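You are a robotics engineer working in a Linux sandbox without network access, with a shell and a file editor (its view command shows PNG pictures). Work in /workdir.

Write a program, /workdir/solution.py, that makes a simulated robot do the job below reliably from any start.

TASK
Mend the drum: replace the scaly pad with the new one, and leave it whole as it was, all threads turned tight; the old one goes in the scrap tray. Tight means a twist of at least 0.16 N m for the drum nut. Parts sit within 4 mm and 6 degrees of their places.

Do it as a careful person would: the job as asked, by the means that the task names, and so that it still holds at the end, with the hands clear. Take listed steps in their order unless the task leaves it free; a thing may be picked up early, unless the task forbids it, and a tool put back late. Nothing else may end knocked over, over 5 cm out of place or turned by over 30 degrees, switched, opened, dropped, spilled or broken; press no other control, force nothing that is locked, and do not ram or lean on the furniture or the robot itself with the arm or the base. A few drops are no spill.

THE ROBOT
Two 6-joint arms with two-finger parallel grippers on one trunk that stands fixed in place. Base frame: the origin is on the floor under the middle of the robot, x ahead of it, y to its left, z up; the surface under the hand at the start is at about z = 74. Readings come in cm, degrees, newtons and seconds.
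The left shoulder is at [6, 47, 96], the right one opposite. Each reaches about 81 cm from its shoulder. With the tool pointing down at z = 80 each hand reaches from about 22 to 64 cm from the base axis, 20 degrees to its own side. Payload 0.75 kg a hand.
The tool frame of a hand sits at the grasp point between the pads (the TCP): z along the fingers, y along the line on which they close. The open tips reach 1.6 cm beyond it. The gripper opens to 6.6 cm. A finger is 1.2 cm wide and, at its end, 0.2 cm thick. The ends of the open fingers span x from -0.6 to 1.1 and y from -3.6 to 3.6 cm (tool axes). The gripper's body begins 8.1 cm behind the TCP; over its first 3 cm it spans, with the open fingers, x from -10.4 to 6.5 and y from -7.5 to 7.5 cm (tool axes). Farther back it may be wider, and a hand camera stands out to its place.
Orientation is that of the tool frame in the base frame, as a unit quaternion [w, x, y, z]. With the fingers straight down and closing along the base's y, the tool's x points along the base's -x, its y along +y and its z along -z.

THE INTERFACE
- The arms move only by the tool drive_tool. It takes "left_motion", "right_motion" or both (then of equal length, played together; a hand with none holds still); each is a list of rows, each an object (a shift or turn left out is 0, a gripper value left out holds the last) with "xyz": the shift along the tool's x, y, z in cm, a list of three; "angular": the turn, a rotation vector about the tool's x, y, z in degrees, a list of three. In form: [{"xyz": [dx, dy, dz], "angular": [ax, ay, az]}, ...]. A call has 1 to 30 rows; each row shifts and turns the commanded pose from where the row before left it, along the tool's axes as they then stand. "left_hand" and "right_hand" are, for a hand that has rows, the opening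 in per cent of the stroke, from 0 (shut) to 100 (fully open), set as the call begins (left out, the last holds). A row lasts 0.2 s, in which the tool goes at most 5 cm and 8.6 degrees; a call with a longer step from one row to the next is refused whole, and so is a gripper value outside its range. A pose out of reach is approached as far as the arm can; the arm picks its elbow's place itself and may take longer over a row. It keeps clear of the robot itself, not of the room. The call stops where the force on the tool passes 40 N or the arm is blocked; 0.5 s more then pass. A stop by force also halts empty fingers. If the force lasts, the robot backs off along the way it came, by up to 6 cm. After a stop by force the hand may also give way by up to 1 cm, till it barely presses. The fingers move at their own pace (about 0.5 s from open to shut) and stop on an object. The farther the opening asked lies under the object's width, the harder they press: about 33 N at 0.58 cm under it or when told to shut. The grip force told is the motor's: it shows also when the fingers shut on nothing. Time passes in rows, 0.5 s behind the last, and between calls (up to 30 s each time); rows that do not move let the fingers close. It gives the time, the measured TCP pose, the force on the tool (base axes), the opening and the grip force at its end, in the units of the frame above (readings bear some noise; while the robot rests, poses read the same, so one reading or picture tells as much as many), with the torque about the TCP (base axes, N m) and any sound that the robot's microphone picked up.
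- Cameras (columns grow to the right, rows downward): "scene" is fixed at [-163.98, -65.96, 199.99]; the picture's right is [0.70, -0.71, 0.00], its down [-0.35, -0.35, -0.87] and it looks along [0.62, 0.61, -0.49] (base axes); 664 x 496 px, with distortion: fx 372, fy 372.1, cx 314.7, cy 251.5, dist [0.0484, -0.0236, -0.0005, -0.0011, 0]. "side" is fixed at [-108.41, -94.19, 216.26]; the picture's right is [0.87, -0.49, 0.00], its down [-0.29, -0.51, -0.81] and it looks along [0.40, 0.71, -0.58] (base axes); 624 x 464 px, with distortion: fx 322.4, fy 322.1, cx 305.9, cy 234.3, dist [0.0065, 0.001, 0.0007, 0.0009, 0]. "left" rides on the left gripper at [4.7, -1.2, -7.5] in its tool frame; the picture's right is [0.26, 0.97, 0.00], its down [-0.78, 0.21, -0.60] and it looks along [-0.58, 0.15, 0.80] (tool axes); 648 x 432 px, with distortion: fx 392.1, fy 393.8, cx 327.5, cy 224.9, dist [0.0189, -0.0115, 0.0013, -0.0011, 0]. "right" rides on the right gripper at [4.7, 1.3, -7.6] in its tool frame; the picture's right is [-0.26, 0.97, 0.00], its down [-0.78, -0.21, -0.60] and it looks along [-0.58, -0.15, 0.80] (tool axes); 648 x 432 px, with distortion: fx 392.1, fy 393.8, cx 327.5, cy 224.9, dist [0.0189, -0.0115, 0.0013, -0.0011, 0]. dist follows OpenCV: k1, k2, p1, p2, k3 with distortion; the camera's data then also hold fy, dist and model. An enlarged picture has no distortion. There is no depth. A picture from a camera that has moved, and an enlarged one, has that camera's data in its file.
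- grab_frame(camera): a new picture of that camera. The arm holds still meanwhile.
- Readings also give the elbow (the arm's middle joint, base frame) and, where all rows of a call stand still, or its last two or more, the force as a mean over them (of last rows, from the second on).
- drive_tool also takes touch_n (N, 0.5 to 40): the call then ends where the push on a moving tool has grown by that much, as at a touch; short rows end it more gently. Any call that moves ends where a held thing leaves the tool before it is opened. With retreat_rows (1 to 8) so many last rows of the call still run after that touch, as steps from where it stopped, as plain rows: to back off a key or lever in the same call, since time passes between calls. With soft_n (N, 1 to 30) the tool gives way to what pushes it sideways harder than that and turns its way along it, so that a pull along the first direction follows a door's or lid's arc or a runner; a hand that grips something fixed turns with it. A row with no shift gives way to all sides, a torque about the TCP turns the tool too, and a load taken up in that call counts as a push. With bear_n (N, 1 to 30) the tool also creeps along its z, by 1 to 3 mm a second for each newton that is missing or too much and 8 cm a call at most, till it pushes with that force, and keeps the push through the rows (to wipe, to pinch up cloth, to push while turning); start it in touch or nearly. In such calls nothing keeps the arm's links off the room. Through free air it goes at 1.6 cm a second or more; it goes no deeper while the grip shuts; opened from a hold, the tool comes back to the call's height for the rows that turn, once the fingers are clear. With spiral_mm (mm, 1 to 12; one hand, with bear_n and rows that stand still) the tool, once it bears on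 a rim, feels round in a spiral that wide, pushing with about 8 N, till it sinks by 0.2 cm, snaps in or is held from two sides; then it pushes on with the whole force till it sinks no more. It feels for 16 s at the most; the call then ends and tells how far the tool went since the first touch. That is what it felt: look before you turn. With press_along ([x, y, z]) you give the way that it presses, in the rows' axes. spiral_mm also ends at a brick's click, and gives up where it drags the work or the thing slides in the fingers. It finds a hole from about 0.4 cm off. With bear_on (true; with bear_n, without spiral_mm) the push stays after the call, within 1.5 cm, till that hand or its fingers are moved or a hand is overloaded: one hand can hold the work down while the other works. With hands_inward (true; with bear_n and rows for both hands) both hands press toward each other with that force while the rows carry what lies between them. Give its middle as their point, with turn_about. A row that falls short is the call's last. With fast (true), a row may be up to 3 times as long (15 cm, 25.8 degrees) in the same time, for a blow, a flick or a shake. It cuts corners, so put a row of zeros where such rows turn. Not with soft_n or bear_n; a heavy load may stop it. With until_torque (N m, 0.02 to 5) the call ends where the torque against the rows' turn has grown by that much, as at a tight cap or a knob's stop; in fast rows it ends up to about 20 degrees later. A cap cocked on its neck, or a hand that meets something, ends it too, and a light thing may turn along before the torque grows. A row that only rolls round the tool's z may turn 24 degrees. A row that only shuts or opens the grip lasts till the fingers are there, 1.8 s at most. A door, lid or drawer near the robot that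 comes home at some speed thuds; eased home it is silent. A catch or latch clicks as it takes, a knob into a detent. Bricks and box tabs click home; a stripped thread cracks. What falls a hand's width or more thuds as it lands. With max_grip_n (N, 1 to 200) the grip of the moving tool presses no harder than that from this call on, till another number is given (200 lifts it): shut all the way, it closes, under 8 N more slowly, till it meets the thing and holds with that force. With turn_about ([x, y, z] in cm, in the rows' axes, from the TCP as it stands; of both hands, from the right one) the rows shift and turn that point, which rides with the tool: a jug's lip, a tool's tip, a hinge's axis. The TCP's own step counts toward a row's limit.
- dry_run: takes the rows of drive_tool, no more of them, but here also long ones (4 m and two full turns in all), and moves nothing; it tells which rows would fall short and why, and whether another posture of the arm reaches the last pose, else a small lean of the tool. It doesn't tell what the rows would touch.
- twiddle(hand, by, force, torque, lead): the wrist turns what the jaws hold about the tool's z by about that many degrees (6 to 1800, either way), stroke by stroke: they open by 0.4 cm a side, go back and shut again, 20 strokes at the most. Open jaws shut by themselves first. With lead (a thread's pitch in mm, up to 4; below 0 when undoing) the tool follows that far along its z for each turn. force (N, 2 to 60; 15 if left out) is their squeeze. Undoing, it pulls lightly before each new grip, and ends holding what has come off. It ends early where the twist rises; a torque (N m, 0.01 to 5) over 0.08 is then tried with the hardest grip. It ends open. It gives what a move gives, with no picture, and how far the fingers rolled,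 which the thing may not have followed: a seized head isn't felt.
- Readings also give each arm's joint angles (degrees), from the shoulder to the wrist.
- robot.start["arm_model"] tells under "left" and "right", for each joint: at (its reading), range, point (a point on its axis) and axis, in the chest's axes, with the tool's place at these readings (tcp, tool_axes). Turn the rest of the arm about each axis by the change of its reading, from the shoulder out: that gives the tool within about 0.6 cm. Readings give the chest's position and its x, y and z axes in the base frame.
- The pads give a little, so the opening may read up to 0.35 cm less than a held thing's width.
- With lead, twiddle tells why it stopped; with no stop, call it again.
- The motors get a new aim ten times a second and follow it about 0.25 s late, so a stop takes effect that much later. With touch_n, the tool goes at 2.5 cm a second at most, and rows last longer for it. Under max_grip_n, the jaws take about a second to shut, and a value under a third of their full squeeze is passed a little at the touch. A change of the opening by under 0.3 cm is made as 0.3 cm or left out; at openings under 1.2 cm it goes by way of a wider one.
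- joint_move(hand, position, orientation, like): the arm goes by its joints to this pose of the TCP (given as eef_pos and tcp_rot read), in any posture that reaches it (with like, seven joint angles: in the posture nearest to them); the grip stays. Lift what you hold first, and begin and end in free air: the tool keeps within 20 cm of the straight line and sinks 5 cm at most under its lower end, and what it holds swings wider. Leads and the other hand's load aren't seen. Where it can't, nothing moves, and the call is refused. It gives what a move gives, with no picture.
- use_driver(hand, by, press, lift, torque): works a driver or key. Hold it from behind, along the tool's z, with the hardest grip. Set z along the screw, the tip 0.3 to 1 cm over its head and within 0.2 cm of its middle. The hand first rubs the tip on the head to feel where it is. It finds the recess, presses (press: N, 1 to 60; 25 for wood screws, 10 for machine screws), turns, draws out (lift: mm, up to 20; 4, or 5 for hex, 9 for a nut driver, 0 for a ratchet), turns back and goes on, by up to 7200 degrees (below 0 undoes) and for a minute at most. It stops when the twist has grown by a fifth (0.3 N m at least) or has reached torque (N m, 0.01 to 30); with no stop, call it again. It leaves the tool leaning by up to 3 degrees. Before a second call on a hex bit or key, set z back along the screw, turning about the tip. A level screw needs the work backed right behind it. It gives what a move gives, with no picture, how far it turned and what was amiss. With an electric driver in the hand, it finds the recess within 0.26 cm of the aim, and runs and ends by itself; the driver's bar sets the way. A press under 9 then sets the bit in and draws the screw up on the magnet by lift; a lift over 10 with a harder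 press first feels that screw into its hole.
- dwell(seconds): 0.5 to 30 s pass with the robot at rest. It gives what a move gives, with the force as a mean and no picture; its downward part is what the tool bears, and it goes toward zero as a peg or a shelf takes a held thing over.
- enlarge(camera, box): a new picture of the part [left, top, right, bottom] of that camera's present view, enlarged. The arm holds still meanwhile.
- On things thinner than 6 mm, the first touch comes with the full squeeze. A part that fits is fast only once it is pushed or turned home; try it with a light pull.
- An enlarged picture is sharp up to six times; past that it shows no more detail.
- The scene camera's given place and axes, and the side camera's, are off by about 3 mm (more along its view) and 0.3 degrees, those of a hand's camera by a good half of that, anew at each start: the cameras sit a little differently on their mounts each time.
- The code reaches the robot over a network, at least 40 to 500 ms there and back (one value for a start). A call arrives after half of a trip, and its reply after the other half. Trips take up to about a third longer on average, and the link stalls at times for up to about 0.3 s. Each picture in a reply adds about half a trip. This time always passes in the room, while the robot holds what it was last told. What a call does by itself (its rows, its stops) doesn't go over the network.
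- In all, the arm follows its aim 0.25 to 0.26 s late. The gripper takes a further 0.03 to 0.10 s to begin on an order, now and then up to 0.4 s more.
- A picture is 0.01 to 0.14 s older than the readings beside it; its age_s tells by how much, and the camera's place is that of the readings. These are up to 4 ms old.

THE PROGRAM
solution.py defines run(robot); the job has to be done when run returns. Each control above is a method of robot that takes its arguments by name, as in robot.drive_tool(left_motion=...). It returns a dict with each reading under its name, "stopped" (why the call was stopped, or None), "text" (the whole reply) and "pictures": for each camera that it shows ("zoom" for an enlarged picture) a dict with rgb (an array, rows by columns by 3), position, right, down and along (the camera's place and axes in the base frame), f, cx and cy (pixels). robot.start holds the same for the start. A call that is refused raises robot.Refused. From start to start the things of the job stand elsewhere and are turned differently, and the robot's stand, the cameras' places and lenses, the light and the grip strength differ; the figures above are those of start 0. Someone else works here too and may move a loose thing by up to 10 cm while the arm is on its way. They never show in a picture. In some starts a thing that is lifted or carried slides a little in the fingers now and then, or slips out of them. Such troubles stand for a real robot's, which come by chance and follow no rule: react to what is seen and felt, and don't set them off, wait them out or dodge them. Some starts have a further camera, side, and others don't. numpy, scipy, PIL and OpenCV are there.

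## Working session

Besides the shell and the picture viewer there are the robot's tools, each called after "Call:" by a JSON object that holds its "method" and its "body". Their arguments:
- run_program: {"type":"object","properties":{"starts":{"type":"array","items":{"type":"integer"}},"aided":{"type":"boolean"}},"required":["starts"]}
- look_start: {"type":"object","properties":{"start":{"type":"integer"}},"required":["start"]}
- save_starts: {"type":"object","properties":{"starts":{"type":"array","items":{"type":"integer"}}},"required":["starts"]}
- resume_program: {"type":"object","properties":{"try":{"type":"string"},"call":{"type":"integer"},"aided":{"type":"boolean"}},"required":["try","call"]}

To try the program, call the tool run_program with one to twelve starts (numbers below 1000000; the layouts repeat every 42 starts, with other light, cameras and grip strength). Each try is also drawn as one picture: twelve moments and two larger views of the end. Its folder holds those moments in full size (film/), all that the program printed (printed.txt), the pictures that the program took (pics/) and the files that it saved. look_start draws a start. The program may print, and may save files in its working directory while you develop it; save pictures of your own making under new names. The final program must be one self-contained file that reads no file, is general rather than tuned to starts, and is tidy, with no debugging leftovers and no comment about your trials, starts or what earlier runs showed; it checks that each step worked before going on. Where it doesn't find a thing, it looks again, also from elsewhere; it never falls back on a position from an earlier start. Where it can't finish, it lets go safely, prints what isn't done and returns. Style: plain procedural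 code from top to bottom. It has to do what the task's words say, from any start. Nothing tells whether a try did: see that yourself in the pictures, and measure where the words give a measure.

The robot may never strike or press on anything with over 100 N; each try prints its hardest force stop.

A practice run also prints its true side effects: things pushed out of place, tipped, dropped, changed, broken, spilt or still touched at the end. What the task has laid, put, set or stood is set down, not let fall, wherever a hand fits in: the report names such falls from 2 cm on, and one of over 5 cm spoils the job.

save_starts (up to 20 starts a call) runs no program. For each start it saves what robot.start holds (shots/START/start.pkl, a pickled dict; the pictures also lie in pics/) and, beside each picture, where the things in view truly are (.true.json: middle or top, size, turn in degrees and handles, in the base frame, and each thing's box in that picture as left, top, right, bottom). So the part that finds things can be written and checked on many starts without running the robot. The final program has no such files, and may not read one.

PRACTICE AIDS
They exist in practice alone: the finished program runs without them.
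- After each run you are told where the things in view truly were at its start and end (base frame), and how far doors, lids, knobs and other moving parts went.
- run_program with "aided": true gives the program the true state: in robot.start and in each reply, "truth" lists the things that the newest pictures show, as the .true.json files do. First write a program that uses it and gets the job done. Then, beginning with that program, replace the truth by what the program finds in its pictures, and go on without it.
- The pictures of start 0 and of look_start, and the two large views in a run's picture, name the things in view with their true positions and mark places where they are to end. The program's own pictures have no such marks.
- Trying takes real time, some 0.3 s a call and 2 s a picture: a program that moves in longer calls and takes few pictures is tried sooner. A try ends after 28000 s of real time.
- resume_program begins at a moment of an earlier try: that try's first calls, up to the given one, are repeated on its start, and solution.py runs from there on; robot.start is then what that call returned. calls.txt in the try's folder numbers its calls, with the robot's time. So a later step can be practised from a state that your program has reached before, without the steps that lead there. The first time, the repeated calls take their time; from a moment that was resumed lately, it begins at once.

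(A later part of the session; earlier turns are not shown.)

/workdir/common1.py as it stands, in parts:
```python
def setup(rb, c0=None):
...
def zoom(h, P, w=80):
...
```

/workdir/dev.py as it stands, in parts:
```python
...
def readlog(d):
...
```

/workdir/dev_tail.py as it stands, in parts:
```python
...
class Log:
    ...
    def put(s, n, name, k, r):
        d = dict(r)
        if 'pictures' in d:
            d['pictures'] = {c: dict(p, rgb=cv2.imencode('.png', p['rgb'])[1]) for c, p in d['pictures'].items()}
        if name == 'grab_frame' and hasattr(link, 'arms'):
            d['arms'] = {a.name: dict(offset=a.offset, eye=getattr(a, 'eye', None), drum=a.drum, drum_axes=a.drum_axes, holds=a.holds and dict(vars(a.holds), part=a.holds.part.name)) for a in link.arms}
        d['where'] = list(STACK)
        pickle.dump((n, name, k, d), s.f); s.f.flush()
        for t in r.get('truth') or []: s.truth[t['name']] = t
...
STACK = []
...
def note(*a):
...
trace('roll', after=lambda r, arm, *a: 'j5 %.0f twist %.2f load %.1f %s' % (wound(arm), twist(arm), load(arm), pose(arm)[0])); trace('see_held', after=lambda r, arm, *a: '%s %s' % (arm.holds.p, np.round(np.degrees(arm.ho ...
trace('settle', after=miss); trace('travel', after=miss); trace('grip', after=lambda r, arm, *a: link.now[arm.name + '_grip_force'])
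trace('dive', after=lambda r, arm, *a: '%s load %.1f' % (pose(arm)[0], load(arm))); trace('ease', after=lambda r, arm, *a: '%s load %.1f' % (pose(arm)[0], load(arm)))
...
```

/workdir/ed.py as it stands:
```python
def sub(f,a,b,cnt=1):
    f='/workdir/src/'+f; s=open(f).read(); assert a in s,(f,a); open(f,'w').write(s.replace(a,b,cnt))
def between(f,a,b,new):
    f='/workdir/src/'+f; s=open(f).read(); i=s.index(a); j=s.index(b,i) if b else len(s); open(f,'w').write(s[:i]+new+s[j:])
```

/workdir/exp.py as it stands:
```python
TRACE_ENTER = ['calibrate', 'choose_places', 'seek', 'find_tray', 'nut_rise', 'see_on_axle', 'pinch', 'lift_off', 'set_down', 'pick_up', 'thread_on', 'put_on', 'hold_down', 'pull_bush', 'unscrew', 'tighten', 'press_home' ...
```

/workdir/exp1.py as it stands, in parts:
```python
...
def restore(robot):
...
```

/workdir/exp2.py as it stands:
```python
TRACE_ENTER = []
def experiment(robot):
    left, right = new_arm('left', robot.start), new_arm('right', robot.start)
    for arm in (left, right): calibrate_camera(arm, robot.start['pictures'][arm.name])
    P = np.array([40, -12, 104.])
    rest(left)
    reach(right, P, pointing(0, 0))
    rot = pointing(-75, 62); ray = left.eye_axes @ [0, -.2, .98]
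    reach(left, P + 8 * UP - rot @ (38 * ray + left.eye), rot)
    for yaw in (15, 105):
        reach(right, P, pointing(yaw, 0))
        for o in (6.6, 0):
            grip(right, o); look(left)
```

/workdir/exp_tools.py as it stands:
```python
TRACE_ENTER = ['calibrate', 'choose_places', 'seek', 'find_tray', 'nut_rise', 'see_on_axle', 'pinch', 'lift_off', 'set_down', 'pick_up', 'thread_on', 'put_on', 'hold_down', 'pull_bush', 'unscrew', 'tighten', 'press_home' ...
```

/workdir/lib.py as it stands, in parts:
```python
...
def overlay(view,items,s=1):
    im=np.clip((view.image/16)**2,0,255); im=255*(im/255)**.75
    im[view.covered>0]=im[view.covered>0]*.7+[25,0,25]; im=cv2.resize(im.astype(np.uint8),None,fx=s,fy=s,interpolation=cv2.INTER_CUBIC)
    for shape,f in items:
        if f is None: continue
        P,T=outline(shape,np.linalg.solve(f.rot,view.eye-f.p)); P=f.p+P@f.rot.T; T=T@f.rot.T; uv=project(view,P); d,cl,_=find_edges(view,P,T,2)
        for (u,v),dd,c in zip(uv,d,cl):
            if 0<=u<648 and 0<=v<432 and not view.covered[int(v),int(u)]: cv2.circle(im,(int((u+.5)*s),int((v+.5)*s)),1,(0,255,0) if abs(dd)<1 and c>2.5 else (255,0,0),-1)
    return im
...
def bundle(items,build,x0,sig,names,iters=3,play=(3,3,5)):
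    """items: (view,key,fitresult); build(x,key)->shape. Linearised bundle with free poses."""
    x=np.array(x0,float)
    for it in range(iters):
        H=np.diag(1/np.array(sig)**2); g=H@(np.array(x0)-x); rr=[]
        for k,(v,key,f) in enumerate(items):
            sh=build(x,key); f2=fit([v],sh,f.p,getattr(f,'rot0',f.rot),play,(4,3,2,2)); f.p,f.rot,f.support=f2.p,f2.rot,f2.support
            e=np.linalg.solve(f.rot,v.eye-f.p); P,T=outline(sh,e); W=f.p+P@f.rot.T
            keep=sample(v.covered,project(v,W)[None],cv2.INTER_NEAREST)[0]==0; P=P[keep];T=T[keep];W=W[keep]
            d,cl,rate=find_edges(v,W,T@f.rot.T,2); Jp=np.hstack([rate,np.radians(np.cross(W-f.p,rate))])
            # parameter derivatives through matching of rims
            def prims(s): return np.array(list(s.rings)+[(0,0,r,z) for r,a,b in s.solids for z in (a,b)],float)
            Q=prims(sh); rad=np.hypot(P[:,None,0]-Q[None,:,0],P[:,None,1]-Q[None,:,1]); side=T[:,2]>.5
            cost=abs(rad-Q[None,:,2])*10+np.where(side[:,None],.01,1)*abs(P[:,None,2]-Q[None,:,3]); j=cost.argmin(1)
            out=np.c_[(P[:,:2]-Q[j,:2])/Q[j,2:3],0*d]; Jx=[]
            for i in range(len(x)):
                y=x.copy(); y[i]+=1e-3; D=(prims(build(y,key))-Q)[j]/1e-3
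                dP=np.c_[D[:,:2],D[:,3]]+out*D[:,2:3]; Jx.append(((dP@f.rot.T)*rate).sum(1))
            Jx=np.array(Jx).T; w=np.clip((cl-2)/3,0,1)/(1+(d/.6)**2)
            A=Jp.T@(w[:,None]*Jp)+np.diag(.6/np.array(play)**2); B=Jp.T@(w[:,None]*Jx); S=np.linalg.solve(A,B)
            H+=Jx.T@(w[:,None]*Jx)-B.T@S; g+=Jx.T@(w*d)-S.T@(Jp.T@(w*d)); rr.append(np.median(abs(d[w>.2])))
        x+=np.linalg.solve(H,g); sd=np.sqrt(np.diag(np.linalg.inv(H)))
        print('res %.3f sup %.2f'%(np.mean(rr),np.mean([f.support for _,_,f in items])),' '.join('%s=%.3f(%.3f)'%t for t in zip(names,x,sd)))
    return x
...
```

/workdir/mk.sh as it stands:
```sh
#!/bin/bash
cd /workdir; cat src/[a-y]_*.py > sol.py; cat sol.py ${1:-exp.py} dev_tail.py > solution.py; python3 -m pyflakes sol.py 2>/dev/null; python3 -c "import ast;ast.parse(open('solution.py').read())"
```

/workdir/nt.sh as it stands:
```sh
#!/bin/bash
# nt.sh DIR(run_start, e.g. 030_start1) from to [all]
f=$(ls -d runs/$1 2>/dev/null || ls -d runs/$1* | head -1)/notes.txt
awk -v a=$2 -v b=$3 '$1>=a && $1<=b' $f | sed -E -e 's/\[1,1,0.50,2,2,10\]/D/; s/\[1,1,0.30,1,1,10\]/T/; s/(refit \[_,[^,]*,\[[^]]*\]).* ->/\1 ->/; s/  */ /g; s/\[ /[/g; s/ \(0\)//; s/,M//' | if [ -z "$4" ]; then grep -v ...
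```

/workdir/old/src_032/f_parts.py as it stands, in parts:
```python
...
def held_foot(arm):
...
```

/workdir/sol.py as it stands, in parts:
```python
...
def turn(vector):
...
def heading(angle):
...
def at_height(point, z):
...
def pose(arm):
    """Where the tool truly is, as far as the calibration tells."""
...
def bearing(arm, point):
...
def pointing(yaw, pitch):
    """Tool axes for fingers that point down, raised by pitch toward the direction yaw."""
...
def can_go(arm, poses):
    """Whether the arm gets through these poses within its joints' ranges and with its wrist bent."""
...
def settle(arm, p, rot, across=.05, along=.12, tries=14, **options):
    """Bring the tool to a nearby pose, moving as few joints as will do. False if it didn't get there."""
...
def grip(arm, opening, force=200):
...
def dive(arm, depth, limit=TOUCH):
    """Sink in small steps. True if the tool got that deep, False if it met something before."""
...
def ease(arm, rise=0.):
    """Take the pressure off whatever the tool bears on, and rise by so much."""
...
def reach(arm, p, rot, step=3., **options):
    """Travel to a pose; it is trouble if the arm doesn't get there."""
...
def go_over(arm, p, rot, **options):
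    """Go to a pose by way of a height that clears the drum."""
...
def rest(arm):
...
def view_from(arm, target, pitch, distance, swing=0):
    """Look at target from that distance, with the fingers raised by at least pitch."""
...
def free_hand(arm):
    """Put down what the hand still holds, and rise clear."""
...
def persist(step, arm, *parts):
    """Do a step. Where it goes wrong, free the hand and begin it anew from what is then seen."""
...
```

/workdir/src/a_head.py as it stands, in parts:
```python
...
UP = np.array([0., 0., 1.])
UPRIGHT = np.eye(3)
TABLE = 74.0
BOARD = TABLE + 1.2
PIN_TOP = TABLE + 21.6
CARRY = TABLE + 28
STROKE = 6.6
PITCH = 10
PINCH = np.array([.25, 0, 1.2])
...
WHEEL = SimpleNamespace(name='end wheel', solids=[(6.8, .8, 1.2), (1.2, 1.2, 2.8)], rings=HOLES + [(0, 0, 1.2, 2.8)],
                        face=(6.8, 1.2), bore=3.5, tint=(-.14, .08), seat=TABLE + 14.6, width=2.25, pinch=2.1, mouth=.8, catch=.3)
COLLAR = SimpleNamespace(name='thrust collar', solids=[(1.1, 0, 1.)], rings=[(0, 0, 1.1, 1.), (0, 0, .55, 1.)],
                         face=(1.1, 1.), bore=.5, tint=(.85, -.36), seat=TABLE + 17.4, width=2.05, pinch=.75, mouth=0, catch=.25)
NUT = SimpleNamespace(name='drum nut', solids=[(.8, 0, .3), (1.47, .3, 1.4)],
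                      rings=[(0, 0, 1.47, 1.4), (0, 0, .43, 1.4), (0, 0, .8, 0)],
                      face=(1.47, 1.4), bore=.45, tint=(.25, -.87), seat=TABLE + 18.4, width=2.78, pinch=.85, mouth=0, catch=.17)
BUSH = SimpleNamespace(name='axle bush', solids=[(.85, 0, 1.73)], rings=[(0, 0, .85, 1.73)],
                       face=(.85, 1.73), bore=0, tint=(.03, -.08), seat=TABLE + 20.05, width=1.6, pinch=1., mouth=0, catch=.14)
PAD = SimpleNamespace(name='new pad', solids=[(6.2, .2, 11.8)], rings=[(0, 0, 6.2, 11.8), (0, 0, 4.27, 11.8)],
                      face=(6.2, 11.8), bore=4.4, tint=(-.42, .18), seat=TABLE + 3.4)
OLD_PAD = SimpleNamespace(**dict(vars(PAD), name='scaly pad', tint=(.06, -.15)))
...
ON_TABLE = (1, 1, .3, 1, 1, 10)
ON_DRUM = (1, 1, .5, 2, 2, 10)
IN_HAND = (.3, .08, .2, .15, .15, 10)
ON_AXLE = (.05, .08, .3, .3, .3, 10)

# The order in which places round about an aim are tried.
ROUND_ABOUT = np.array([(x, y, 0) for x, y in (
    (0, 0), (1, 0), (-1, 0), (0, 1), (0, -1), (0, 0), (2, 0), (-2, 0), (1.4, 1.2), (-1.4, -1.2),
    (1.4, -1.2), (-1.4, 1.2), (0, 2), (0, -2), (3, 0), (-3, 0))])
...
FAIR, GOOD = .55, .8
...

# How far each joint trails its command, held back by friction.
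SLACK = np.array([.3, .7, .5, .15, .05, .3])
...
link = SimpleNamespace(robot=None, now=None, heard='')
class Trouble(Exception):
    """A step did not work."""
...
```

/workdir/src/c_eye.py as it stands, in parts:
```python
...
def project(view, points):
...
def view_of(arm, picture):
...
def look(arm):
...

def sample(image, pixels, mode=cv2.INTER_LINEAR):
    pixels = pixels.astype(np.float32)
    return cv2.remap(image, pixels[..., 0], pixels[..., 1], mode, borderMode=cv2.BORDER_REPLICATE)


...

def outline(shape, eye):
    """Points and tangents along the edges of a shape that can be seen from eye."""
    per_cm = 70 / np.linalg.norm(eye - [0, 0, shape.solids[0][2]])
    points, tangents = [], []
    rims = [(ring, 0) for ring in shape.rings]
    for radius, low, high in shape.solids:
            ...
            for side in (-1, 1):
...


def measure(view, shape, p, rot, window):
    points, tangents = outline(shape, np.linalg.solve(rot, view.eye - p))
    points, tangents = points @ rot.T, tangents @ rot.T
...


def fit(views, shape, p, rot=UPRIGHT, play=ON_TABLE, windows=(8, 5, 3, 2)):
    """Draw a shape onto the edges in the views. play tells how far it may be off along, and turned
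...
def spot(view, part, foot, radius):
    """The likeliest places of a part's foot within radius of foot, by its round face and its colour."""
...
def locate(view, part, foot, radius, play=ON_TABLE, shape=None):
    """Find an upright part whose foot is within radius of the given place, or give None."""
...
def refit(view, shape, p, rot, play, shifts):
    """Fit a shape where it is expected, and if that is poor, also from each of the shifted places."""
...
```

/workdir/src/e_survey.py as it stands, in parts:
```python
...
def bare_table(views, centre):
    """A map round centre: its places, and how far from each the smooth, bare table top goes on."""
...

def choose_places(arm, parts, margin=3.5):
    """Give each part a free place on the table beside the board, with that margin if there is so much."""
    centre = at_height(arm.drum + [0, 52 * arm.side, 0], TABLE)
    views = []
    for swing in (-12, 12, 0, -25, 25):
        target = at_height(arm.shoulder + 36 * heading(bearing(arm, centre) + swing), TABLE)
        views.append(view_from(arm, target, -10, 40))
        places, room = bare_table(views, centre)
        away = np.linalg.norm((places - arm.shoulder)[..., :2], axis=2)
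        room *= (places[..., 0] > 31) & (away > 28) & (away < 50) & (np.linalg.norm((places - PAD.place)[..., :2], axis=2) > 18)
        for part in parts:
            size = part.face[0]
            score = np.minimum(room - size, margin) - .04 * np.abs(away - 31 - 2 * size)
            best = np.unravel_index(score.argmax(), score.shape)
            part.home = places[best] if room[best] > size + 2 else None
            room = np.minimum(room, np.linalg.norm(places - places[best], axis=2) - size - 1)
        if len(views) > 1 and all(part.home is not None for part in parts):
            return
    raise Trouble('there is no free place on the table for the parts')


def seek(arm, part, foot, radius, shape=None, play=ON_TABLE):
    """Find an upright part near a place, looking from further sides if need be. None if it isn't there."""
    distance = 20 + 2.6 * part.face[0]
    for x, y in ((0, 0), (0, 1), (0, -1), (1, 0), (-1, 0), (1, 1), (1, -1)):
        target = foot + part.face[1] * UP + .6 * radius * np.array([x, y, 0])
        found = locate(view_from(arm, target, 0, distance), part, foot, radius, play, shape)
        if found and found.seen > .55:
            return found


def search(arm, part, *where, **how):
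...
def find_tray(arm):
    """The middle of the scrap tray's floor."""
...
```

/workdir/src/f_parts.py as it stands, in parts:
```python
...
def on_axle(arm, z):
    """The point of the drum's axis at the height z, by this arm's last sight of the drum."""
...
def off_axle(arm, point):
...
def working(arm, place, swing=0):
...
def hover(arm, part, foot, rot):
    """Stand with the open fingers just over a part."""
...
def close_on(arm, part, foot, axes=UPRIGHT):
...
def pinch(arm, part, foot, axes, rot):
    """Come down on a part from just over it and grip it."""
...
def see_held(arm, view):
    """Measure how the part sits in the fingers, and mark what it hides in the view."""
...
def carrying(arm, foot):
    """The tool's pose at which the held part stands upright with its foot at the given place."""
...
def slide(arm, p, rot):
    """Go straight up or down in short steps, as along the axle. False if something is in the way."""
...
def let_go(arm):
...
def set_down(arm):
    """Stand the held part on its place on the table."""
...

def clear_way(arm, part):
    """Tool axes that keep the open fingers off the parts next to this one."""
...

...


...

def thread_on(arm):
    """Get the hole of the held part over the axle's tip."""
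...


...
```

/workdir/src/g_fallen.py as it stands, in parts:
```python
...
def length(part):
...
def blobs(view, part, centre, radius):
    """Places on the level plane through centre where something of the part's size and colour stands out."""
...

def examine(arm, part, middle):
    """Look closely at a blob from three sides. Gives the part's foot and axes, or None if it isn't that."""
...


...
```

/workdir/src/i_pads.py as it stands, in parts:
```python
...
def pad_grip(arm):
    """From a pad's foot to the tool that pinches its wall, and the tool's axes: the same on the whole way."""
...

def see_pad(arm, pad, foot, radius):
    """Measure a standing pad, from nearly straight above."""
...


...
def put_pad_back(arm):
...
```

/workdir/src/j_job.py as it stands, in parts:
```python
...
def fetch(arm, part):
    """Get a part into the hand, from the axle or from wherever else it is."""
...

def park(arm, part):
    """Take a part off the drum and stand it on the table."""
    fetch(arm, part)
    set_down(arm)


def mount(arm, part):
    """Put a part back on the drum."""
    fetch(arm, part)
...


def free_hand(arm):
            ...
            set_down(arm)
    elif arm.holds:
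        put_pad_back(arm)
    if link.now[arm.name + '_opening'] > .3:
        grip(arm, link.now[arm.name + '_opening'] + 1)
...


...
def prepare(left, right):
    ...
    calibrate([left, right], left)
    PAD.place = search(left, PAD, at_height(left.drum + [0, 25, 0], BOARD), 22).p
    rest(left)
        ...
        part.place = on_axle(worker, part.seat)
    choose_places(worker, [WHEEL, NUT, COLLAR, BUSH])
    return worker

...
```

```bash
cd /workdir && cp -r src old/src_036 && python3 - <<'E'
from ed import *
# ---- constants
sub('a_head.py',"ON_AXLE = (.05, .08, .3, .3, .3, 10)\n","ON_AXLE = (.05, .08, .3, .3, .3, 10)\nCOCKED = (4, 4, 4, 20, 20, 10)\n")
sub('a_head.py',"# How far each joint trails","""# Points on the outside of a hand, in its tool frame: fingers, rail, camera, motor and wrist.
HAND = np.array([(x, side * y, z) for side in (-1, 1) for x, y, z in (
    (.4, 2.5, 1), (.4, 3.5, -3), (2, 7.5, -8), (-2, 7.5, -8), (6.5, 3, -7), (-6, 4, -9.5), (-10.4, 4, -9.5),
    (-10.4, 0, -9.5), (4, 3, -14), (0, 4, -14))])

# How far each joint trails""")
# ---- eye
sub('c_eye.py',"def sample(image","""def zoom(arm, view, point, radius):
    \"\"\"An enlarged view of what lies within radius of a point.\"\"\"
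    half = radius * view.focal[0] / np.linalg.norm(point - view.eye) * np.array([1.5, 1])
    middle = np.clip(project(view, point), half, view.image.shape[1::-1] - half)
    box = np.r_[middle - half, middle + half].astype(int).tolist()
    return view_of(arm, link.robot.enlarge(camera=arm.name, box=box)['pictures']['zoom'])


def sample(image""")
sub('c_eye.py','def outline(shape, eye):','def outline(shape, eye, focal):')
sub('c_eye.py','per_cm = 70 / np','per_cm = .18 * focal / np')
sub('c_eye.py','outline(shape, np.linalg.solve(rot, view.eye - p))','outline(shape, np.linalg.solve(rot, view.eye - p), view.focal[0])')
# ---- survey
between('e_survey.py','def choose_places','def seek','''def choose_places(arm, parts, margin=3.5):
    """Give each part a free place on the table beside the board, with that margin if there is so much."""
    centre = at_height(arm.drum + [0, 52 * arm.side, 0], TABLE)
    views = []
    for swing in (-12, 12, 0, -25, 25):
        target = at_height(arm.shoulder + 36 * heading(bearing(arm, centre) + swing), TABLE)
        views.append(view_from(arm, target, -10, 40))
        places, room = bare_table(views, centre)
        away = np.linalg.norm((places - arm.shoulder)[..., :2], axis=2)
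        room *= (places[..., 0] > 31) & (away > 28) & (away < 50) & (np.linalg.norm((places - PAD.place)[..., :2], axis=2) > 18)
        for other in ORDER:
            if other not in parts:
                room = np.minimum(room, np.linalg.norm(places - other.place, axis=2) - other.face[0] - 1)
        chosen = []
        for part in sorted(parts, key=lambda part: -part.face[0]):
            size = part.face[0]
            score = np.minimum(room - size, margin) - .04 * np.abs(away - 31 - 2 * size)
            best = np.unravel_index(score.argmax(), score.shape)
            if room[best] > size + 2:
                chosen.append((part, places[best]))
            room = np.minimum(room, np.linalg.norm(places - places[best], axis=2) - size - 1)
        if len(views) > 1 and len(chosen) == len(parts):
            for part, place in chosen:
                part.home = place
            return
    raise Trouble('there is no free place on the table for the parts')


''')
# ---- parts
between('f_parts.py','def clear_way','def thread_on','''def clearance(arm, p, rot):
    """How far the hand at this pose stays off the drum, the pads and the robot's own stand."""
    points = p + HAND @ rot.T
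    bodies = [(arm.drum, 7, WHEEL.seat + 1), (arm.drum, 1.5, PIN_TOP)]
    bodies += [(pad.place, pad.face[0], pad.place[2] + pad.face[1]) for pad in (PAD, OLD_PAD)]
    gaps = [np.maximum(np.linalg.norm((points - centre)[:, :2], axis=1) - radius, points[:, 2] - top)
            for centre, radius, top in bodies]
    return np.min(gaps + [np.maximum(points[:, 0] - STAND[0], points[:, 2] - STAND[1])])


def handy(arm, part, swing=0):
    """Whether there is room to pick a standing part up in the usual way."""
    return off_axle(arm, part.place) > 12 and clearance(arm, part.place + 2 * UP, working(arm, part.place, swing)) > 1


def clear_way(arm, part):
    """Tool axes that keep the open fingers off the parts next to this one."""
    def room(swing):
        side = (part.width / 2 + 1.5) * heading(bearing(arm, part.place) + swing + 90)
        return handy(arm, part, swing), min(1.5, *[np.linalg.norm(part.place + way * side - other.place) - other.face[0]
                                                   for other in ORDER if other is not part for way in (-1, 1)])

    return working(arm, part.place, max((0, 30, -30, 60, -60, 90), key=room))


def pick_up(arm, part):
    """Find a part that is off the drum, stand it up on a free place if need be, and lift it."""
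    for _ in range(10):
        if part.fallen or not handy(arm, part):
            found = hunt(arm, part)
            part.place = found.p
            part.fallen = found.rot[2, 2] < .8 or not handy(arm, part)
            if part.fallen:
                rescue(arm, part, found)
                continue
        view = view_from(arm, part.place + part.face[1] * UP, PITCH, 13 + part.face[0])
        found = locate(view, part, part.place, 3)
        if not found or np.linalg.norm(found.p - part.place) > 1.2:
            part.place, part.fallen = found.p if found else part.place, not found
            continue
        part.place = found.p
        rot = clear_way(arm, part)
        hover(arm, part, found.p, rot)
        if refit(look(arm), part, found.p, found.rot, ON_TABLE, []):
            pinch(arm, part, found.p, found.rot, rot)
            reach(arm, *carrying(arm, part.place + 4 * UP), 1.)
            see_held(arm, look(arm))
            return
    raise Trouble('the %s could not be picked up' % part.name)


''')
sub('a_head.py',"CARRY = TABLE + 28\n","CARRY = TABLE + 28\nSTAND = (19.5, TABLE + 15.5)\n")
# ---- fallen
between('g_fallen.py','def examine',None,'''def examine(arm, part, middle, floors):
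    """Look at a blob enlarged, from three sides. Gives the part's foot and axes, or None if it isn't that."""
    views = []
    for swing in (0, -35, 35):
        views.append(zoom(arm, view_from(arm, middle, 0, 41, swing), middle, 6))
        seen = blobs(views[-1], part, middle, 2.5)
        if not len(seen):
            return None
        middle = views[-1].blob = seen[0]
    half = length(part) / 2
    ways = [(UPRIGHT, half)] + [(turn([180, 0, 0]), half)] * (part is not COLLAR)
    ways += [(turn([0, 0, yaw]) @ turn([0, 90, 0]), part.face[0]) for yaw in range(0, 360, 30)]
    best, most = None, 0
    for floor in floors:
        for rot, height in ways:
            fits = []
            for view in views:
                centre = view.eye + (view.blob - view.eye) * (floor + height - view.eye[2]) / (view.blob - view.eye)[2]
                fits.append(fit([view], part, centre - half * rot[:, 2], rot, ON_TABLE, (20, 14, 9, 6, 4, 3, 2)))
                rot = fits[-1].rot
            merit = sum(found.merit for found in fits)
            if merit > most and np.ptp([found.p for found in fits], axis=0).max() < 1.5:
                best, most = fits[0], merit
    return best


def hunt(arm, part):
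    """Search ever farther round the place where a part was last, and on the wheel if that was near."""
    if part is WHEEL:
        return search(arm, part, at_height(part.place, TABLE), 13)
    wheel_face = WHEEL.seat + WHEEL.face[1]
    areas = [(arm.drum, 7.5, [wheel_face])] * (off_axle(arm, part.place) < 12)
    areas += [(part.place + 11 * shift, 16, [TABLE, BOARD]) for shift in ROUND_ABOUT[np.r_[0:5, 8:12, 6:8, 12:14]]]
    for place, radius, floors in areas:
        gaze = at_height(place, floors[0] + 1)
        for middle in blobs(view_from(arm, gaze, -10, 38), part, gaze, radius):
            found = examine(arm, part, middle, floors)
            if found:
                return found
    raise Trouble('the %s was not found' % part.name)


def grasps(arm, point, axis):
    """Ways to take a part that has this axis, those first that tip it farthest toward upright: the
    hand's heading, and its pitch at taking and at leaving."""
    if abs(axis[2]) < .5:
        top = np.degrees(np.arctan2(axis[1], axis[0]))
        raising, lowering, tips = [top], [top + 180], (70, 55)
    else:
        raising = lowering = [bearing(arm, point) + side * swing for swing in (90, 60, 120, 30, 0, 150) for side in (1, -1)]
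        tips = [88] * bool(axis[2] < 0)
    ways = []
    for tip in tips:
        ways += [(yaw, 46 - tip, 46) for yaw in raising] + [(yaw, tip - 42, -42) for yaw in lowering]
    return ways + [(yaw, pitch, pitch) for pitch in (0, 25, -20, 40) for yaw in raising + lowering]


def rescue_route(arm, part, point, axis):
    """The hand's poses down to a part that is to be gripped at point, and down to its free place."""
    start = pose(arm)
    above = part.home + 11 * UP, pointing(bearing(arm, part.home), 0)
    height = part.pinch if axis[2] > .5 else part.face[0]
    for yaw, first, last in grasps(arm, point, axis):
        take = pointing(yaw, first)
        p, back = point - take @ PINCH, -take[:, 2]
        to_part = [start, (at_height(p + 7 * back, start[0][2]), take), (p + 7 * back, take), (p + 2.5 * back, take), (p, take)]
        if min(clearance(arm, *step) for step in to_part) < 1:
            continue
        for side in (90, -90):
            leave = pointing(bearing(arm, part.home) + side, last)
            to_home = [above, (above[0], leave), (part.home + (height + 1.5) * UP - leave @ PINCH, leave)]
            if can_go(arm, to_part + to_part[::-1] + to_home) and clearance(arm, *to_home[-1]) > 1:
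                return to_part, to_home
    raise Trouble('the %s lies where it cannot be gripped' % part.name)


def rescue(arm, part, found):
    """Bring a part that lies askew or in a tight spot to a free place, and tip it toward upright on the way."""
    height = part.pinch if found.rot[2, 2] > .5 else length(part) / 2 - .15 * (found.rot[2, 2] < -.5)
    point = found.p + height * found.rot[:, 2]
    choose_places(arm, [part], 8)
    crowded = min(np.linalg.norm((point - other)[:2]) for other in (arm.drum, PAD.place, OLD_PAD.place)) < 20
    go_over(arm, at_height(point, CARRY if crowded else TABLE + 13), pointing(bearing(arm, point), 0), opening=part.width + 2)
    to_part, to_home = rescue_route(arm, part, point, found.rot[:, 2])
    for p, rot in to_part[1:-1]:
        reach(arm, p, rot, 1.5)
    found = refit(look(arm), part, found.p, found.rot, ON_TABLE, .5 * ROUND_ABOUT[1:14])
    if found:
        settle(arm, found.p + height * found.rot[:, 2] - rot @ PINCH, rot, .1, .12, 8)
        close_on(arm, part, found.p)
    for p, rot in to_part[2::-1]:
        reach(arm, p, rot, 1.5)
    if found:
        go_over(arm, *to_home[0])
        for p, rot in to_home[1:]:
            reach(arm, p, rot, 1.5)
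        dive(arm, 3.)
        let_go(arm)
        for p, rot in to_home[1::-1]:
            reach(arm, p, rot, 1.5)
''')
# ---- pads
between('i_pads.py','def see_pad',None,'''def locate_cocked(view, pad):
    """Find a pad near its place, at whatever height and slant, or give None."""
    fits = []
    for z in np.arange(TABLE, WHEEL.seat, 3.5):
        for foot in spot(view, pad, at_height(pad.place, z), 13)[:2]:
            for rot in map(turn, 18 * ROUND_ABOUT[:5]):
                fits.append(fit([view], pad, foot + pad.face[1] * (UP - rot[:, 2]), rot, COCKED, (20, 14, 9, 6, 4, 3, 2)))
    fits = [found for found in fits if found.seen > .7 and found.support > FAIR and found.rot[2, 2] > .75]
    return max(fits, key=lambda found: found.merit, default=None)


def see_pad(arm, pad):
    """Measure a pad from nearly straight above. Gives its axes."""
    for shift in ROUND_ABOUT[[0, 0, 3, 4, 1, 2, 0, 8, 9, 10, 11, 0]]:
        view = view_from(arm, pad.place + pad.face[1] * UP + 6 * shift, 0, 36)
        found = locate(view, pad, pad.place, 13, ON_DRUM)
        if not found or found.support < GOOD or found.seen < .55:
            found = locate_cocked(view, pad)
        if found:
            moved, pad.place = np.linalg.norm(found.p - pad.place), found.p
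            if moved < 2:
                return UPRIGHT if found.rot[2, 2] > .997 else turn(np.degrees(np.cross(UP, found.rot[:, 2])))
    raise Trouble('the %s was not found' % pad.name)


def pinch_pad(arm, pad, axes, force):
    """Take a pad that has just been measured by its wall. False if it wasn't there to be taken."""
    offset, rot = pad_grip(arm)
    p, rot, axis = pad.place + axes @ offset, axes @ rot, axes[:, 2]
    go_over(arm, p + 3 * axis, rot, opening=3.3 if axes is UPRIGHT else 4.5)
    settle(arm, p + 2.6 * axis, rot, .2, .5, 3)
    if off_axle(arm, pad.place) > 6 and not refit(look(arm), pad, pad.place, axes, ON_TABLE, []):
        return False
    reach(arm, p + .3 * axis, rot, 1.)
    settle(arm, p, rot, .1, .15, 6)
    p, rot = pose(arm)
    width = grip(arm, 0, force)
    arm.holds = SimpleNamespace(part=pad, p=rot.T @ (pad.place - p), rot=rot.T @ axes, least=.5)
    if not 1.3 < width < 2.15:
        leave_pad(arm)
    return arm.holds is not None


def leave_pad(arm):
    ease(arm)
    arm.holds.part.place, arm.holds = held_foot(arm), None
    grip(arm, 3.3)
    p, rot = pose(arm)
    reach(arm, p + 4 * UP - 1.5 * rot[:, 2], rot, 1.)
    reach(arm, at_height(p - 4 * rot[:, 2], max(p[2] + 8, PIN_TOP + 4)), rot)


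def raise_pad(arm):
    """Lift the held pad, straight and off the cage if it is on it, till it is higher than the axle."""
    offset, rot = pad_grip(arm)
    foot = held_foot(arm)
    if off_axle(arm, foot) < 6 and foot[2] < CAGE_TOP:
        foot = on_axle(arm, foot[2])
        reach(arm, foot + offset + .5 * UP, rot, .7)
        if not slide(arm, at_height(foot, CAGE_TOP + .7) + offset, rot):
            raise Trouble('the %s sticks on the cage' % arm.holds.part.name)
    else:
        reach(arm, foot + offset + 3 * UP, rot, 1.)
    reach(arm, at_height(foot, PIN_TOP + 2) + offset, rot, 1.5)


def stand_pad(arm, place):
    """Carry the raised pad to a place and stand it there."""
    offset, rot = pad_grip(arm)
    reach(arm, at_height(place, PIN_TOP + 2) + offset, rot, 2.)
    reach(arm, place + offset + 4.5 * UP, rot, 2.)
    settle(arm, place + offset + 1.2 * UP, rot, .3, .4, 4)
    dive(arm, 2.5)
    leave_pad(arm)


def slip_on(arm):
    """Carry the raised pad to the cage and let it down to its seat."""
    offset, rot = pad_grip(arm)
    reach(arm, on_axle(arm, PIN_TOP + 2) + offset, rot, 2.)
    reach(arm, on_axle(arm, CAGE_TOP + 1.7) + offset, rot, 1.5)
    settle(arm, on_axle(arm, CAGE_TOP + .7) + offset, rot, .1, .3, 8)
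    if slide(arm, on_axle(arm, PAD.seat + .6) + offset, rot):
        dive(arm, 1.5)
    leave_pad(arm)


def scrap_pad(arm):
    """Bring the old pad into the scrap tray."""
    OLD_PAD.home = find_tray(arm)
    for _ in range(6):
        axes = see_pad(arm, OLD_PAD)
        if axes is UPRIGHT and np.linalg.norm(OLD_PAD.place - OLD_PAD.home) < 4.5 and OLD_PAD.place[2] < BOARD + 1.5:
            return
        if pinch_pad(arm, OLD_PAD, axes, 10):
            raise_pad(arm)
            stand_pad(arm, OLD_PAD.home)
    raise Trouble('the scaly pad does not get into the tray')


def fit_pad(arm):
    """Put the new pad on the cage. If it is found askew, stand it down for a fresh grip."""
    for _ in range(8):
        axes = see_pad(arm, PAD)
        if axes is UPRIGHT and np.linalg.norm(PAD.place - on_axle(arm, PAD.seat)) < .9:
            return
        standing = axes is UPRIGHT and PAD.place[2] < BOARD + 1
        if pinch_pad(arm, PAD, axes, 3 if standing else 10):
            raise_pad(arm)
            if standing:
                slip_on(arm)
            else:
                stand_pad(arm, PAD.home)
    raise Trouble('the new pad does not go onto the cage')
''')
sub('a_head.py',"PIN_TOP = TABLE + 21.6\n","CAGE_TOP = TABLE + 13.2\nPIN_TOP = TABLE + 21.6\n")
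# ---- job
between('j_job.py','def park','def mount','''def park(arm, part):
    """Take a part off the drum and stand it on the table."""
    choose_places(arm, ORDER[:ORDER.index(part) + 1])
    fetch(arm, part)
    set_down(arm)


''')
sub('j_job.py',"""    elif arm.holds:
        put_pad_back(arm)
""","""    elif arm.holds and off_axle(arm, held_foot(arm)) < 3 and held_foot(arm)[2] < CAGE_TOP:
        leave_pad(arm)
    elif arm.holds:
        raise_pad(arm)
        stand_pad(arm, arm.holds.part.home)
""")
sub('j_job.py',"PAD.place = search(","PAD.place = PAD.home = search(")
sub('j_job.py',"    choose_places(worker, [WHEEL, NUT, COLLAR, BUSH])\n","")
E
sed -i 's/outline(shape,np.linalg.solve(f.rot,view.eye-f.p))/outline(shape,np.linalg.solve(f.rot,view.eye-f.p),view.focal[0])/; s/P,T=outline(sh,e)/P,T=outline(sh,e,v.focal[0])/' lib.py
sed -i "s/'turn_over', 'see_pad'/'rescue', 'see_pad', 'raise_pad', 'stand_pad', 'slip_on'/" exp.py exp_tools.py
sed -i "s/if name == 'grab_frame' and hasattr/if name in ('grab_frame', 'enlarge') and hasattr/; s/^trace('settle', after=miss)/trace('locate_cocked', after=lambda r, v, part: tru(part.name)); trace('settle', after=miss)/" dev_tail.py
./mk.sh; cat exp_tools.py | wc -l
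```

```text
1
```

```bash
cd /workdir && python3 - <<'E'
from ed import *
between('i_pads.py','def raise_pad','def stand_pad','''def raise_pad(arm):
    """Lift the held pad straight up, off the cage if it is on it, then set it upright, higher than the axle."""
    (p, rot), foot = pose(arm), held_foot(arm)
    sag = PAD.face[0] * np.linalg.norm((rot @ arm.holds.rot)[:2, 2])
    height = max(foot[2] + 3, (CAGE_TOP + .7 + sag) * (off_axle(arm, foot) < 6))
    if not slide(arm, p + (min(height, PIN_TOP + 2) - foot[2]) * UP, rot):
        raise Trouble('the %s is stuck' % arm.holds.part.name)
    offset, rot = pad_grip(arm)
    reach(arm, at_height(foot, PIN_TOP + 2) + offset, rot, 1.5)


''')
E
cat > mkexp.py <<'E'
"""mkexp.py RUN CALL body.py : experiment that restores arms and parts as of that call"""
import sys,subprocess
from lib import *
run,c,body=sys.argv[1],int(sys.argv[2]),sys.argv[3]
src=subprocess.run(['python3','state.py',run,str(c)],capture_output=True,text=True).stdout
L=readlog('runs/'+run); T={}; first={}
for n,name,k,r in L:
    if n<=c:
        for t in r.get('truth') or []:
            if 'centre' in t: T[t['name']]=t; first.setdefault(t['name'],t)
ax=first['scaly pad']['centre']
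s='def setup(robot):\n    left, right = restore(robot); left.mate, right.mate = right, left\n    worker = min((left, right), key=lambda arm: np.linalg.norm(arm.drum - arm.shoulder))\n'
for v,p in (('WHEEL',WHEEL),('COLLAR',COLLAR),('NUT',NUT),('BUSH',BUSH),('PAD',PAD),('OLD_PAD',OLD_PAD)):
    t=T.get(p.name); pl=[t['centre'][0],t['centre'][1],t['foot_top_z'][0]] if t else [ax[0],ax[1],p.seat]
    s+='    %s.place = %s.home = np.array(%r, float); %s.fallen = False\n'%(v,v,pl,v)
s+='    return left, right, worker\n'
open('exp1.py','w').write(open('exp_tools.py').read()+src+s+open(body).read()); print(s)
print(subprocess.run(['./mk.sh','exp1.py'],capture_output=True,text=True))
E
cat > b1.py <<'E'
def experiment(robot):
    left, right, worker = setup(robot)
    OLD_PAD.place = on_axle(right, 89.)
    free_hand(right)
    persist(scrap_pad, right); rest(right)
    persist(fit_pad, left); rest(left)
E
python3 mkexp.py 032_start9 257 b1.py | tail -3
```

```text
    return left, right, worker

CompletedProcess(args=['./mk.sh', 'exp1.py'], returncode=0, stdout='', stderr='')
```

Call:
{"method": "resume_program", "body": {"try": "032_start9", "call": 257, "aided": true}}

```text
start 9: the program ran to its end; ended at 523 s after 84 calls; force stops 0; side effects: none; picture: runs/038_start9/film.png
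truly, at the start (base frame, cm): new pad middle [41.8, 25.8, 81.2], turned -63.0 degrees; end wheel middle [36.5, -1.0, 90.0], turned -90.0 degrees; thrust collar middle [36.5, -1.0, 91.9], turned -90.0 degrees; drum nut middle [36.5, -1.0, 93.1], turned -90.0 degrees; axle bush middle [36.5, -1.0, 95.0], turned -90.0 degrees; scaly pad middle [36.5, -1.0, 83.4], turned -90.0 degrees; scrap top [36.0, -27.5, 75.6], turned -90.0 degrees; drum cage middle [36.5, -1.0, 85.5], turned -90.0 degrees; drum kit board middle [32.0, -1.0, 75.5], turned -90.0 degrees; scrap tray middle [36.0, -27.5, 76.9], turned -90.0 degrees
truly, at the end (base frame, cm): new pad middle [36.5, -1.1, 83.4], turned -63.0 degrees; end wheel middle [47.6, -55.0, 75.4], turned -162.0 degrees; thrust collar middle [37.7, -46.4, 74.5], turned -144.0 degrees; drum nut middle [35.4, -59.9, 74.7], turned -10.0 degrees; scaly pad middle [36.6, -27.7, 81.6], turned -88.0 degrees; scrap top [36.0, -27.5, 75.6], turned -90.0 degrees; scrap tray middle [36.0, -27.5, 76.9], turned -90.0 degrees; drum leaflet middle [66.3, -26.7, 87.3], turned -90.0 degrees
calls 84 clock 522.6 cpu 4
```

```bash
cd /workdir && ./nt.sh 038_start9 0 90 | cut -c1-190
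```

```text
 1 398.5 free_hand -> None (1) 
 3 401.2 find_tray -> [36.7 -27.39 75.6 ] (2) 
 5 404.0 locate [_,scaly pad,[36.7 -0.99 88.95],13,D] -> None scaly pad [38.4, -2.7, 91.1] t23
 5 404.0 locate_cocked [_,scaly pad] -> <[36.89 -1.1 85.51] t[16.6 -15.3] seen 1.00 sup 0.88> scaly pad [38.4, -2.7, 91.1] t23
 7 406.3 locate [_,scaly pad,[36.89 -1.1 85.51],13,D] -> None scaly pad [38.4, -2.7, 91.1] t23
 7 406.3 locate_cocked [_,scaly pad] -> <[36.89 -1.04 85.62] t[16.6 -15.3] seen 1.00 sup 0.88> scaly pad [38.4, -2.7, 91.1] t23
 7 406.3 see_pad -> M (4) 
 15 420.8 pinch_pad -> True (8) 
 19 427.5 slide -> True (4) 
 20 429.8 raise_pad -> None (5) 
 32 447.9 dive [right,2.50] -> False (8) [40.47 -30.9 87.98] load 3.4
 35 451.3 ease [right] -> None (3) [40.43 -30.87 87.99] load 0.2
 38 456.1 stand_pad -> None (18) 
 41 459.0 locate [_,scaly pad,[36.27 -27.62 75.76],13,D] -> <[36.83 -27.59 75.52] t[-0.1 -0. ] seen 1.00 sup 0.94> scaly pad [36.6, -27.7, 81.6] t0
 41 459.0 see_pad -> M (3) 
 41 459.0 scrap_pad -> None (40) 
 44 462.4 locate [_,new pad,[41.8 25.8 75.2],13,D] -> <[41.84 25.88 75.04] t[0. -0.] seen 1.00 sup 1.00> new pad [41.8, 25.8, 81.2] t0
 44 462.4 see_pad -> M (2) 
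 48 467.6 refit [_,new pad,[41.84 25.88 75.04] -> <[41.87 25.9 75.17] t[-0.3 0. ] seen 0.21 sup 0.87> new pad [41.8, 25.8, 81.2] t0
 51 473.0 pinch_pad -> True (7) 
 54 477.0 slide -> True (3) 
 55 480.6 raise_pad -> None (4) 
 63 493.9 settle [left,[40.69 2.46 98.96],0.15,0.50,2] -> False (2) miss [0.29 0.22 0.18] [0.1 -0.3 0.1]
 66 498.6 settle [left,[40.69 2.46 97.72],0.15,0.50,2] -> False (2) miss [-0.13 -0.09 -0.05] [-0.2 0.2 0. ]
 73 507.2 slide -> True (13) 
 75 509.5 dive [left,1.50] -> False (2) [40.77 2.47 90.15] load 4.0
 77 511.7 ease [left] -> None (2) [40.74 2.49 90.15] load 0.1
 80 516.6 slip_on -> None (25) 
 83 519.5 locate [_,new pad,[36.88 -0.82 77.8 ],13,D] -> <[36.59 -1.19 77.49] t[0.7 0.2] seen 1.00 sup 0.88> new pad [36.5, -1.1, 83.4] t0
 83 519.5 see_pad -> M (3) 
 83 519.5 fit_pad -> None (41) 
```

```bash
cd /workdir && cat > inj.py <<'E'
SCEN = {
 'bush table':  (BUSH, 'set_down', lambda f, a: f[2] < 79, 0, 35),
 'bush wheel':  (BUSH, 'set_down', lambda f, a: f[2] > 97, 3.5, 0),
 'collar wheel': (COLLAR, 'set_down', lambda f, a: f[2] > 97, 3.5, 0),
 'nut wheel':   (NUT, 'set_down', lambda f, a: f[2] > 97, 3.5, 0),
 'nut table':   (NUT, 'thread_on', lambda f, a: f[2] < 79, 1, 70),
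 'collar table': (COLLAR, 'thread_on', lambda f, a: f[2] < 79, 1, 45),
 'pad cage':    (PAD, 'slip_on', lambda f, a: f[2] < 89.5, 1.2, 0),
 'pad board':   (PAD, 'raise_pad', lambda f, a: f[2] > 77.5, 1, 8),
 'old tray':    (OLD_PAD, 'stand_pad', lambda f, a: f[2] < 81, 3.5, 0),
 'wheel pin':   (WHEEL, 'thread_on', lambda f, a: 90 < f[2] < 96.5, .25, 0),
 'bush pin':    (BUSH, 'thread_on', lambda f, a: 90 < f[2] < 97, .8, 0),
 'collar pin':  (COLLAR, 'thread_on', lambda f, a: 90 < f[2] < 97, .8, 0),
 'nut pin':     (NUT, 'thread_on', lambda f, a: 90 < f[2] < 97, .8, 0),
 'wheel table': (WHEEL, 'set_down', lambda f, a: f[2] < 79, 1, 15),
}
PLAN = []
_drive = drive
def drive(arm, rows, opening=None, **options):
    if not hasattr(link, 'rng'):
        link.rng = np.random.default_rng(int(link.robot.start['pictures']['scene']['rgb'].sum()) + SEED)
        PLAN.extend(link.rng.choice(CHOICE, COUNT, replace=False))
    for name in PLAN:
        part, phase, when, shift, tilt = SCEN[name]
        if arm.holds and arm.holds.part is part and phase in STACK and when(held_foot(arm), arm):
            PLAN.remove(name); rot = pose(arm)[1]; h = heading(link.rng.uniform(0, 360)); d = rot.T @ h * shift
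            if name.endswith(' wheel'): d = d - rot.T @ UP * 4
            ax = np.array([0, link.rng.choice([-1, 1]) * min(tilt, 40), 0.]) if tilt < 60 else np.array([0, -45., 0])
            N = 6; fwd = [{'xyz': (d * [1, 1, 1] / N).tolist()}] * N
            if name.endswith(' wheel'): fwd = [{'xyz': (rot.T @ h * shift).tolist()}, {}, {'xyz': (-rot.T @ UP * 4).tolist()}]
            fwd = fwd + [{'angular': (ax / N).tolist()}] * N
            back = [{k: [-x for x in v] for k, v in r.items()} for r in fwd[::-1]]
            M, H = arm.name + '_motion', arm.name + '_hand'
            link.robot.drive_tool(**{M: fwd}); link.robot.drive_tool(**{M: [{}] * 4, H: 70.})
            up = [{'xyz': (rot.T @ UP * 3).tolist()}] if 'pad' in name or 'tray' in name or 'pin' in name else []
            link.robot.drive_tool(**{M: back + up}); link.now = link.robot.drive_tool(**{M: [{}] * 4, H: 0., 'max_grip_n': 200})
            t = link.robot.truth.get(part.name, {})
            print('INJECT', name, 'call', link.robot.n, t.get('centre'), t.get('tilt')); note('INJECT', name)
            rows = [{}]
            break
    return _drive(arm, rows, opening, **options)
E
cat exp_tools.py > exp2.py; echo "SEED, COUNT, CHOICE = 1, 2, ['bush table','bush wheel','collar wheel','nut wheel','nut table','collar table','pad cage','pad board','old tray','wheel pin','bush pin','collar pin','nut pin','wheel table']" >> exp2.py; cat inj.py >> exp2.py; ./mk.sh exp2.py
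```

```text
(no output)
```

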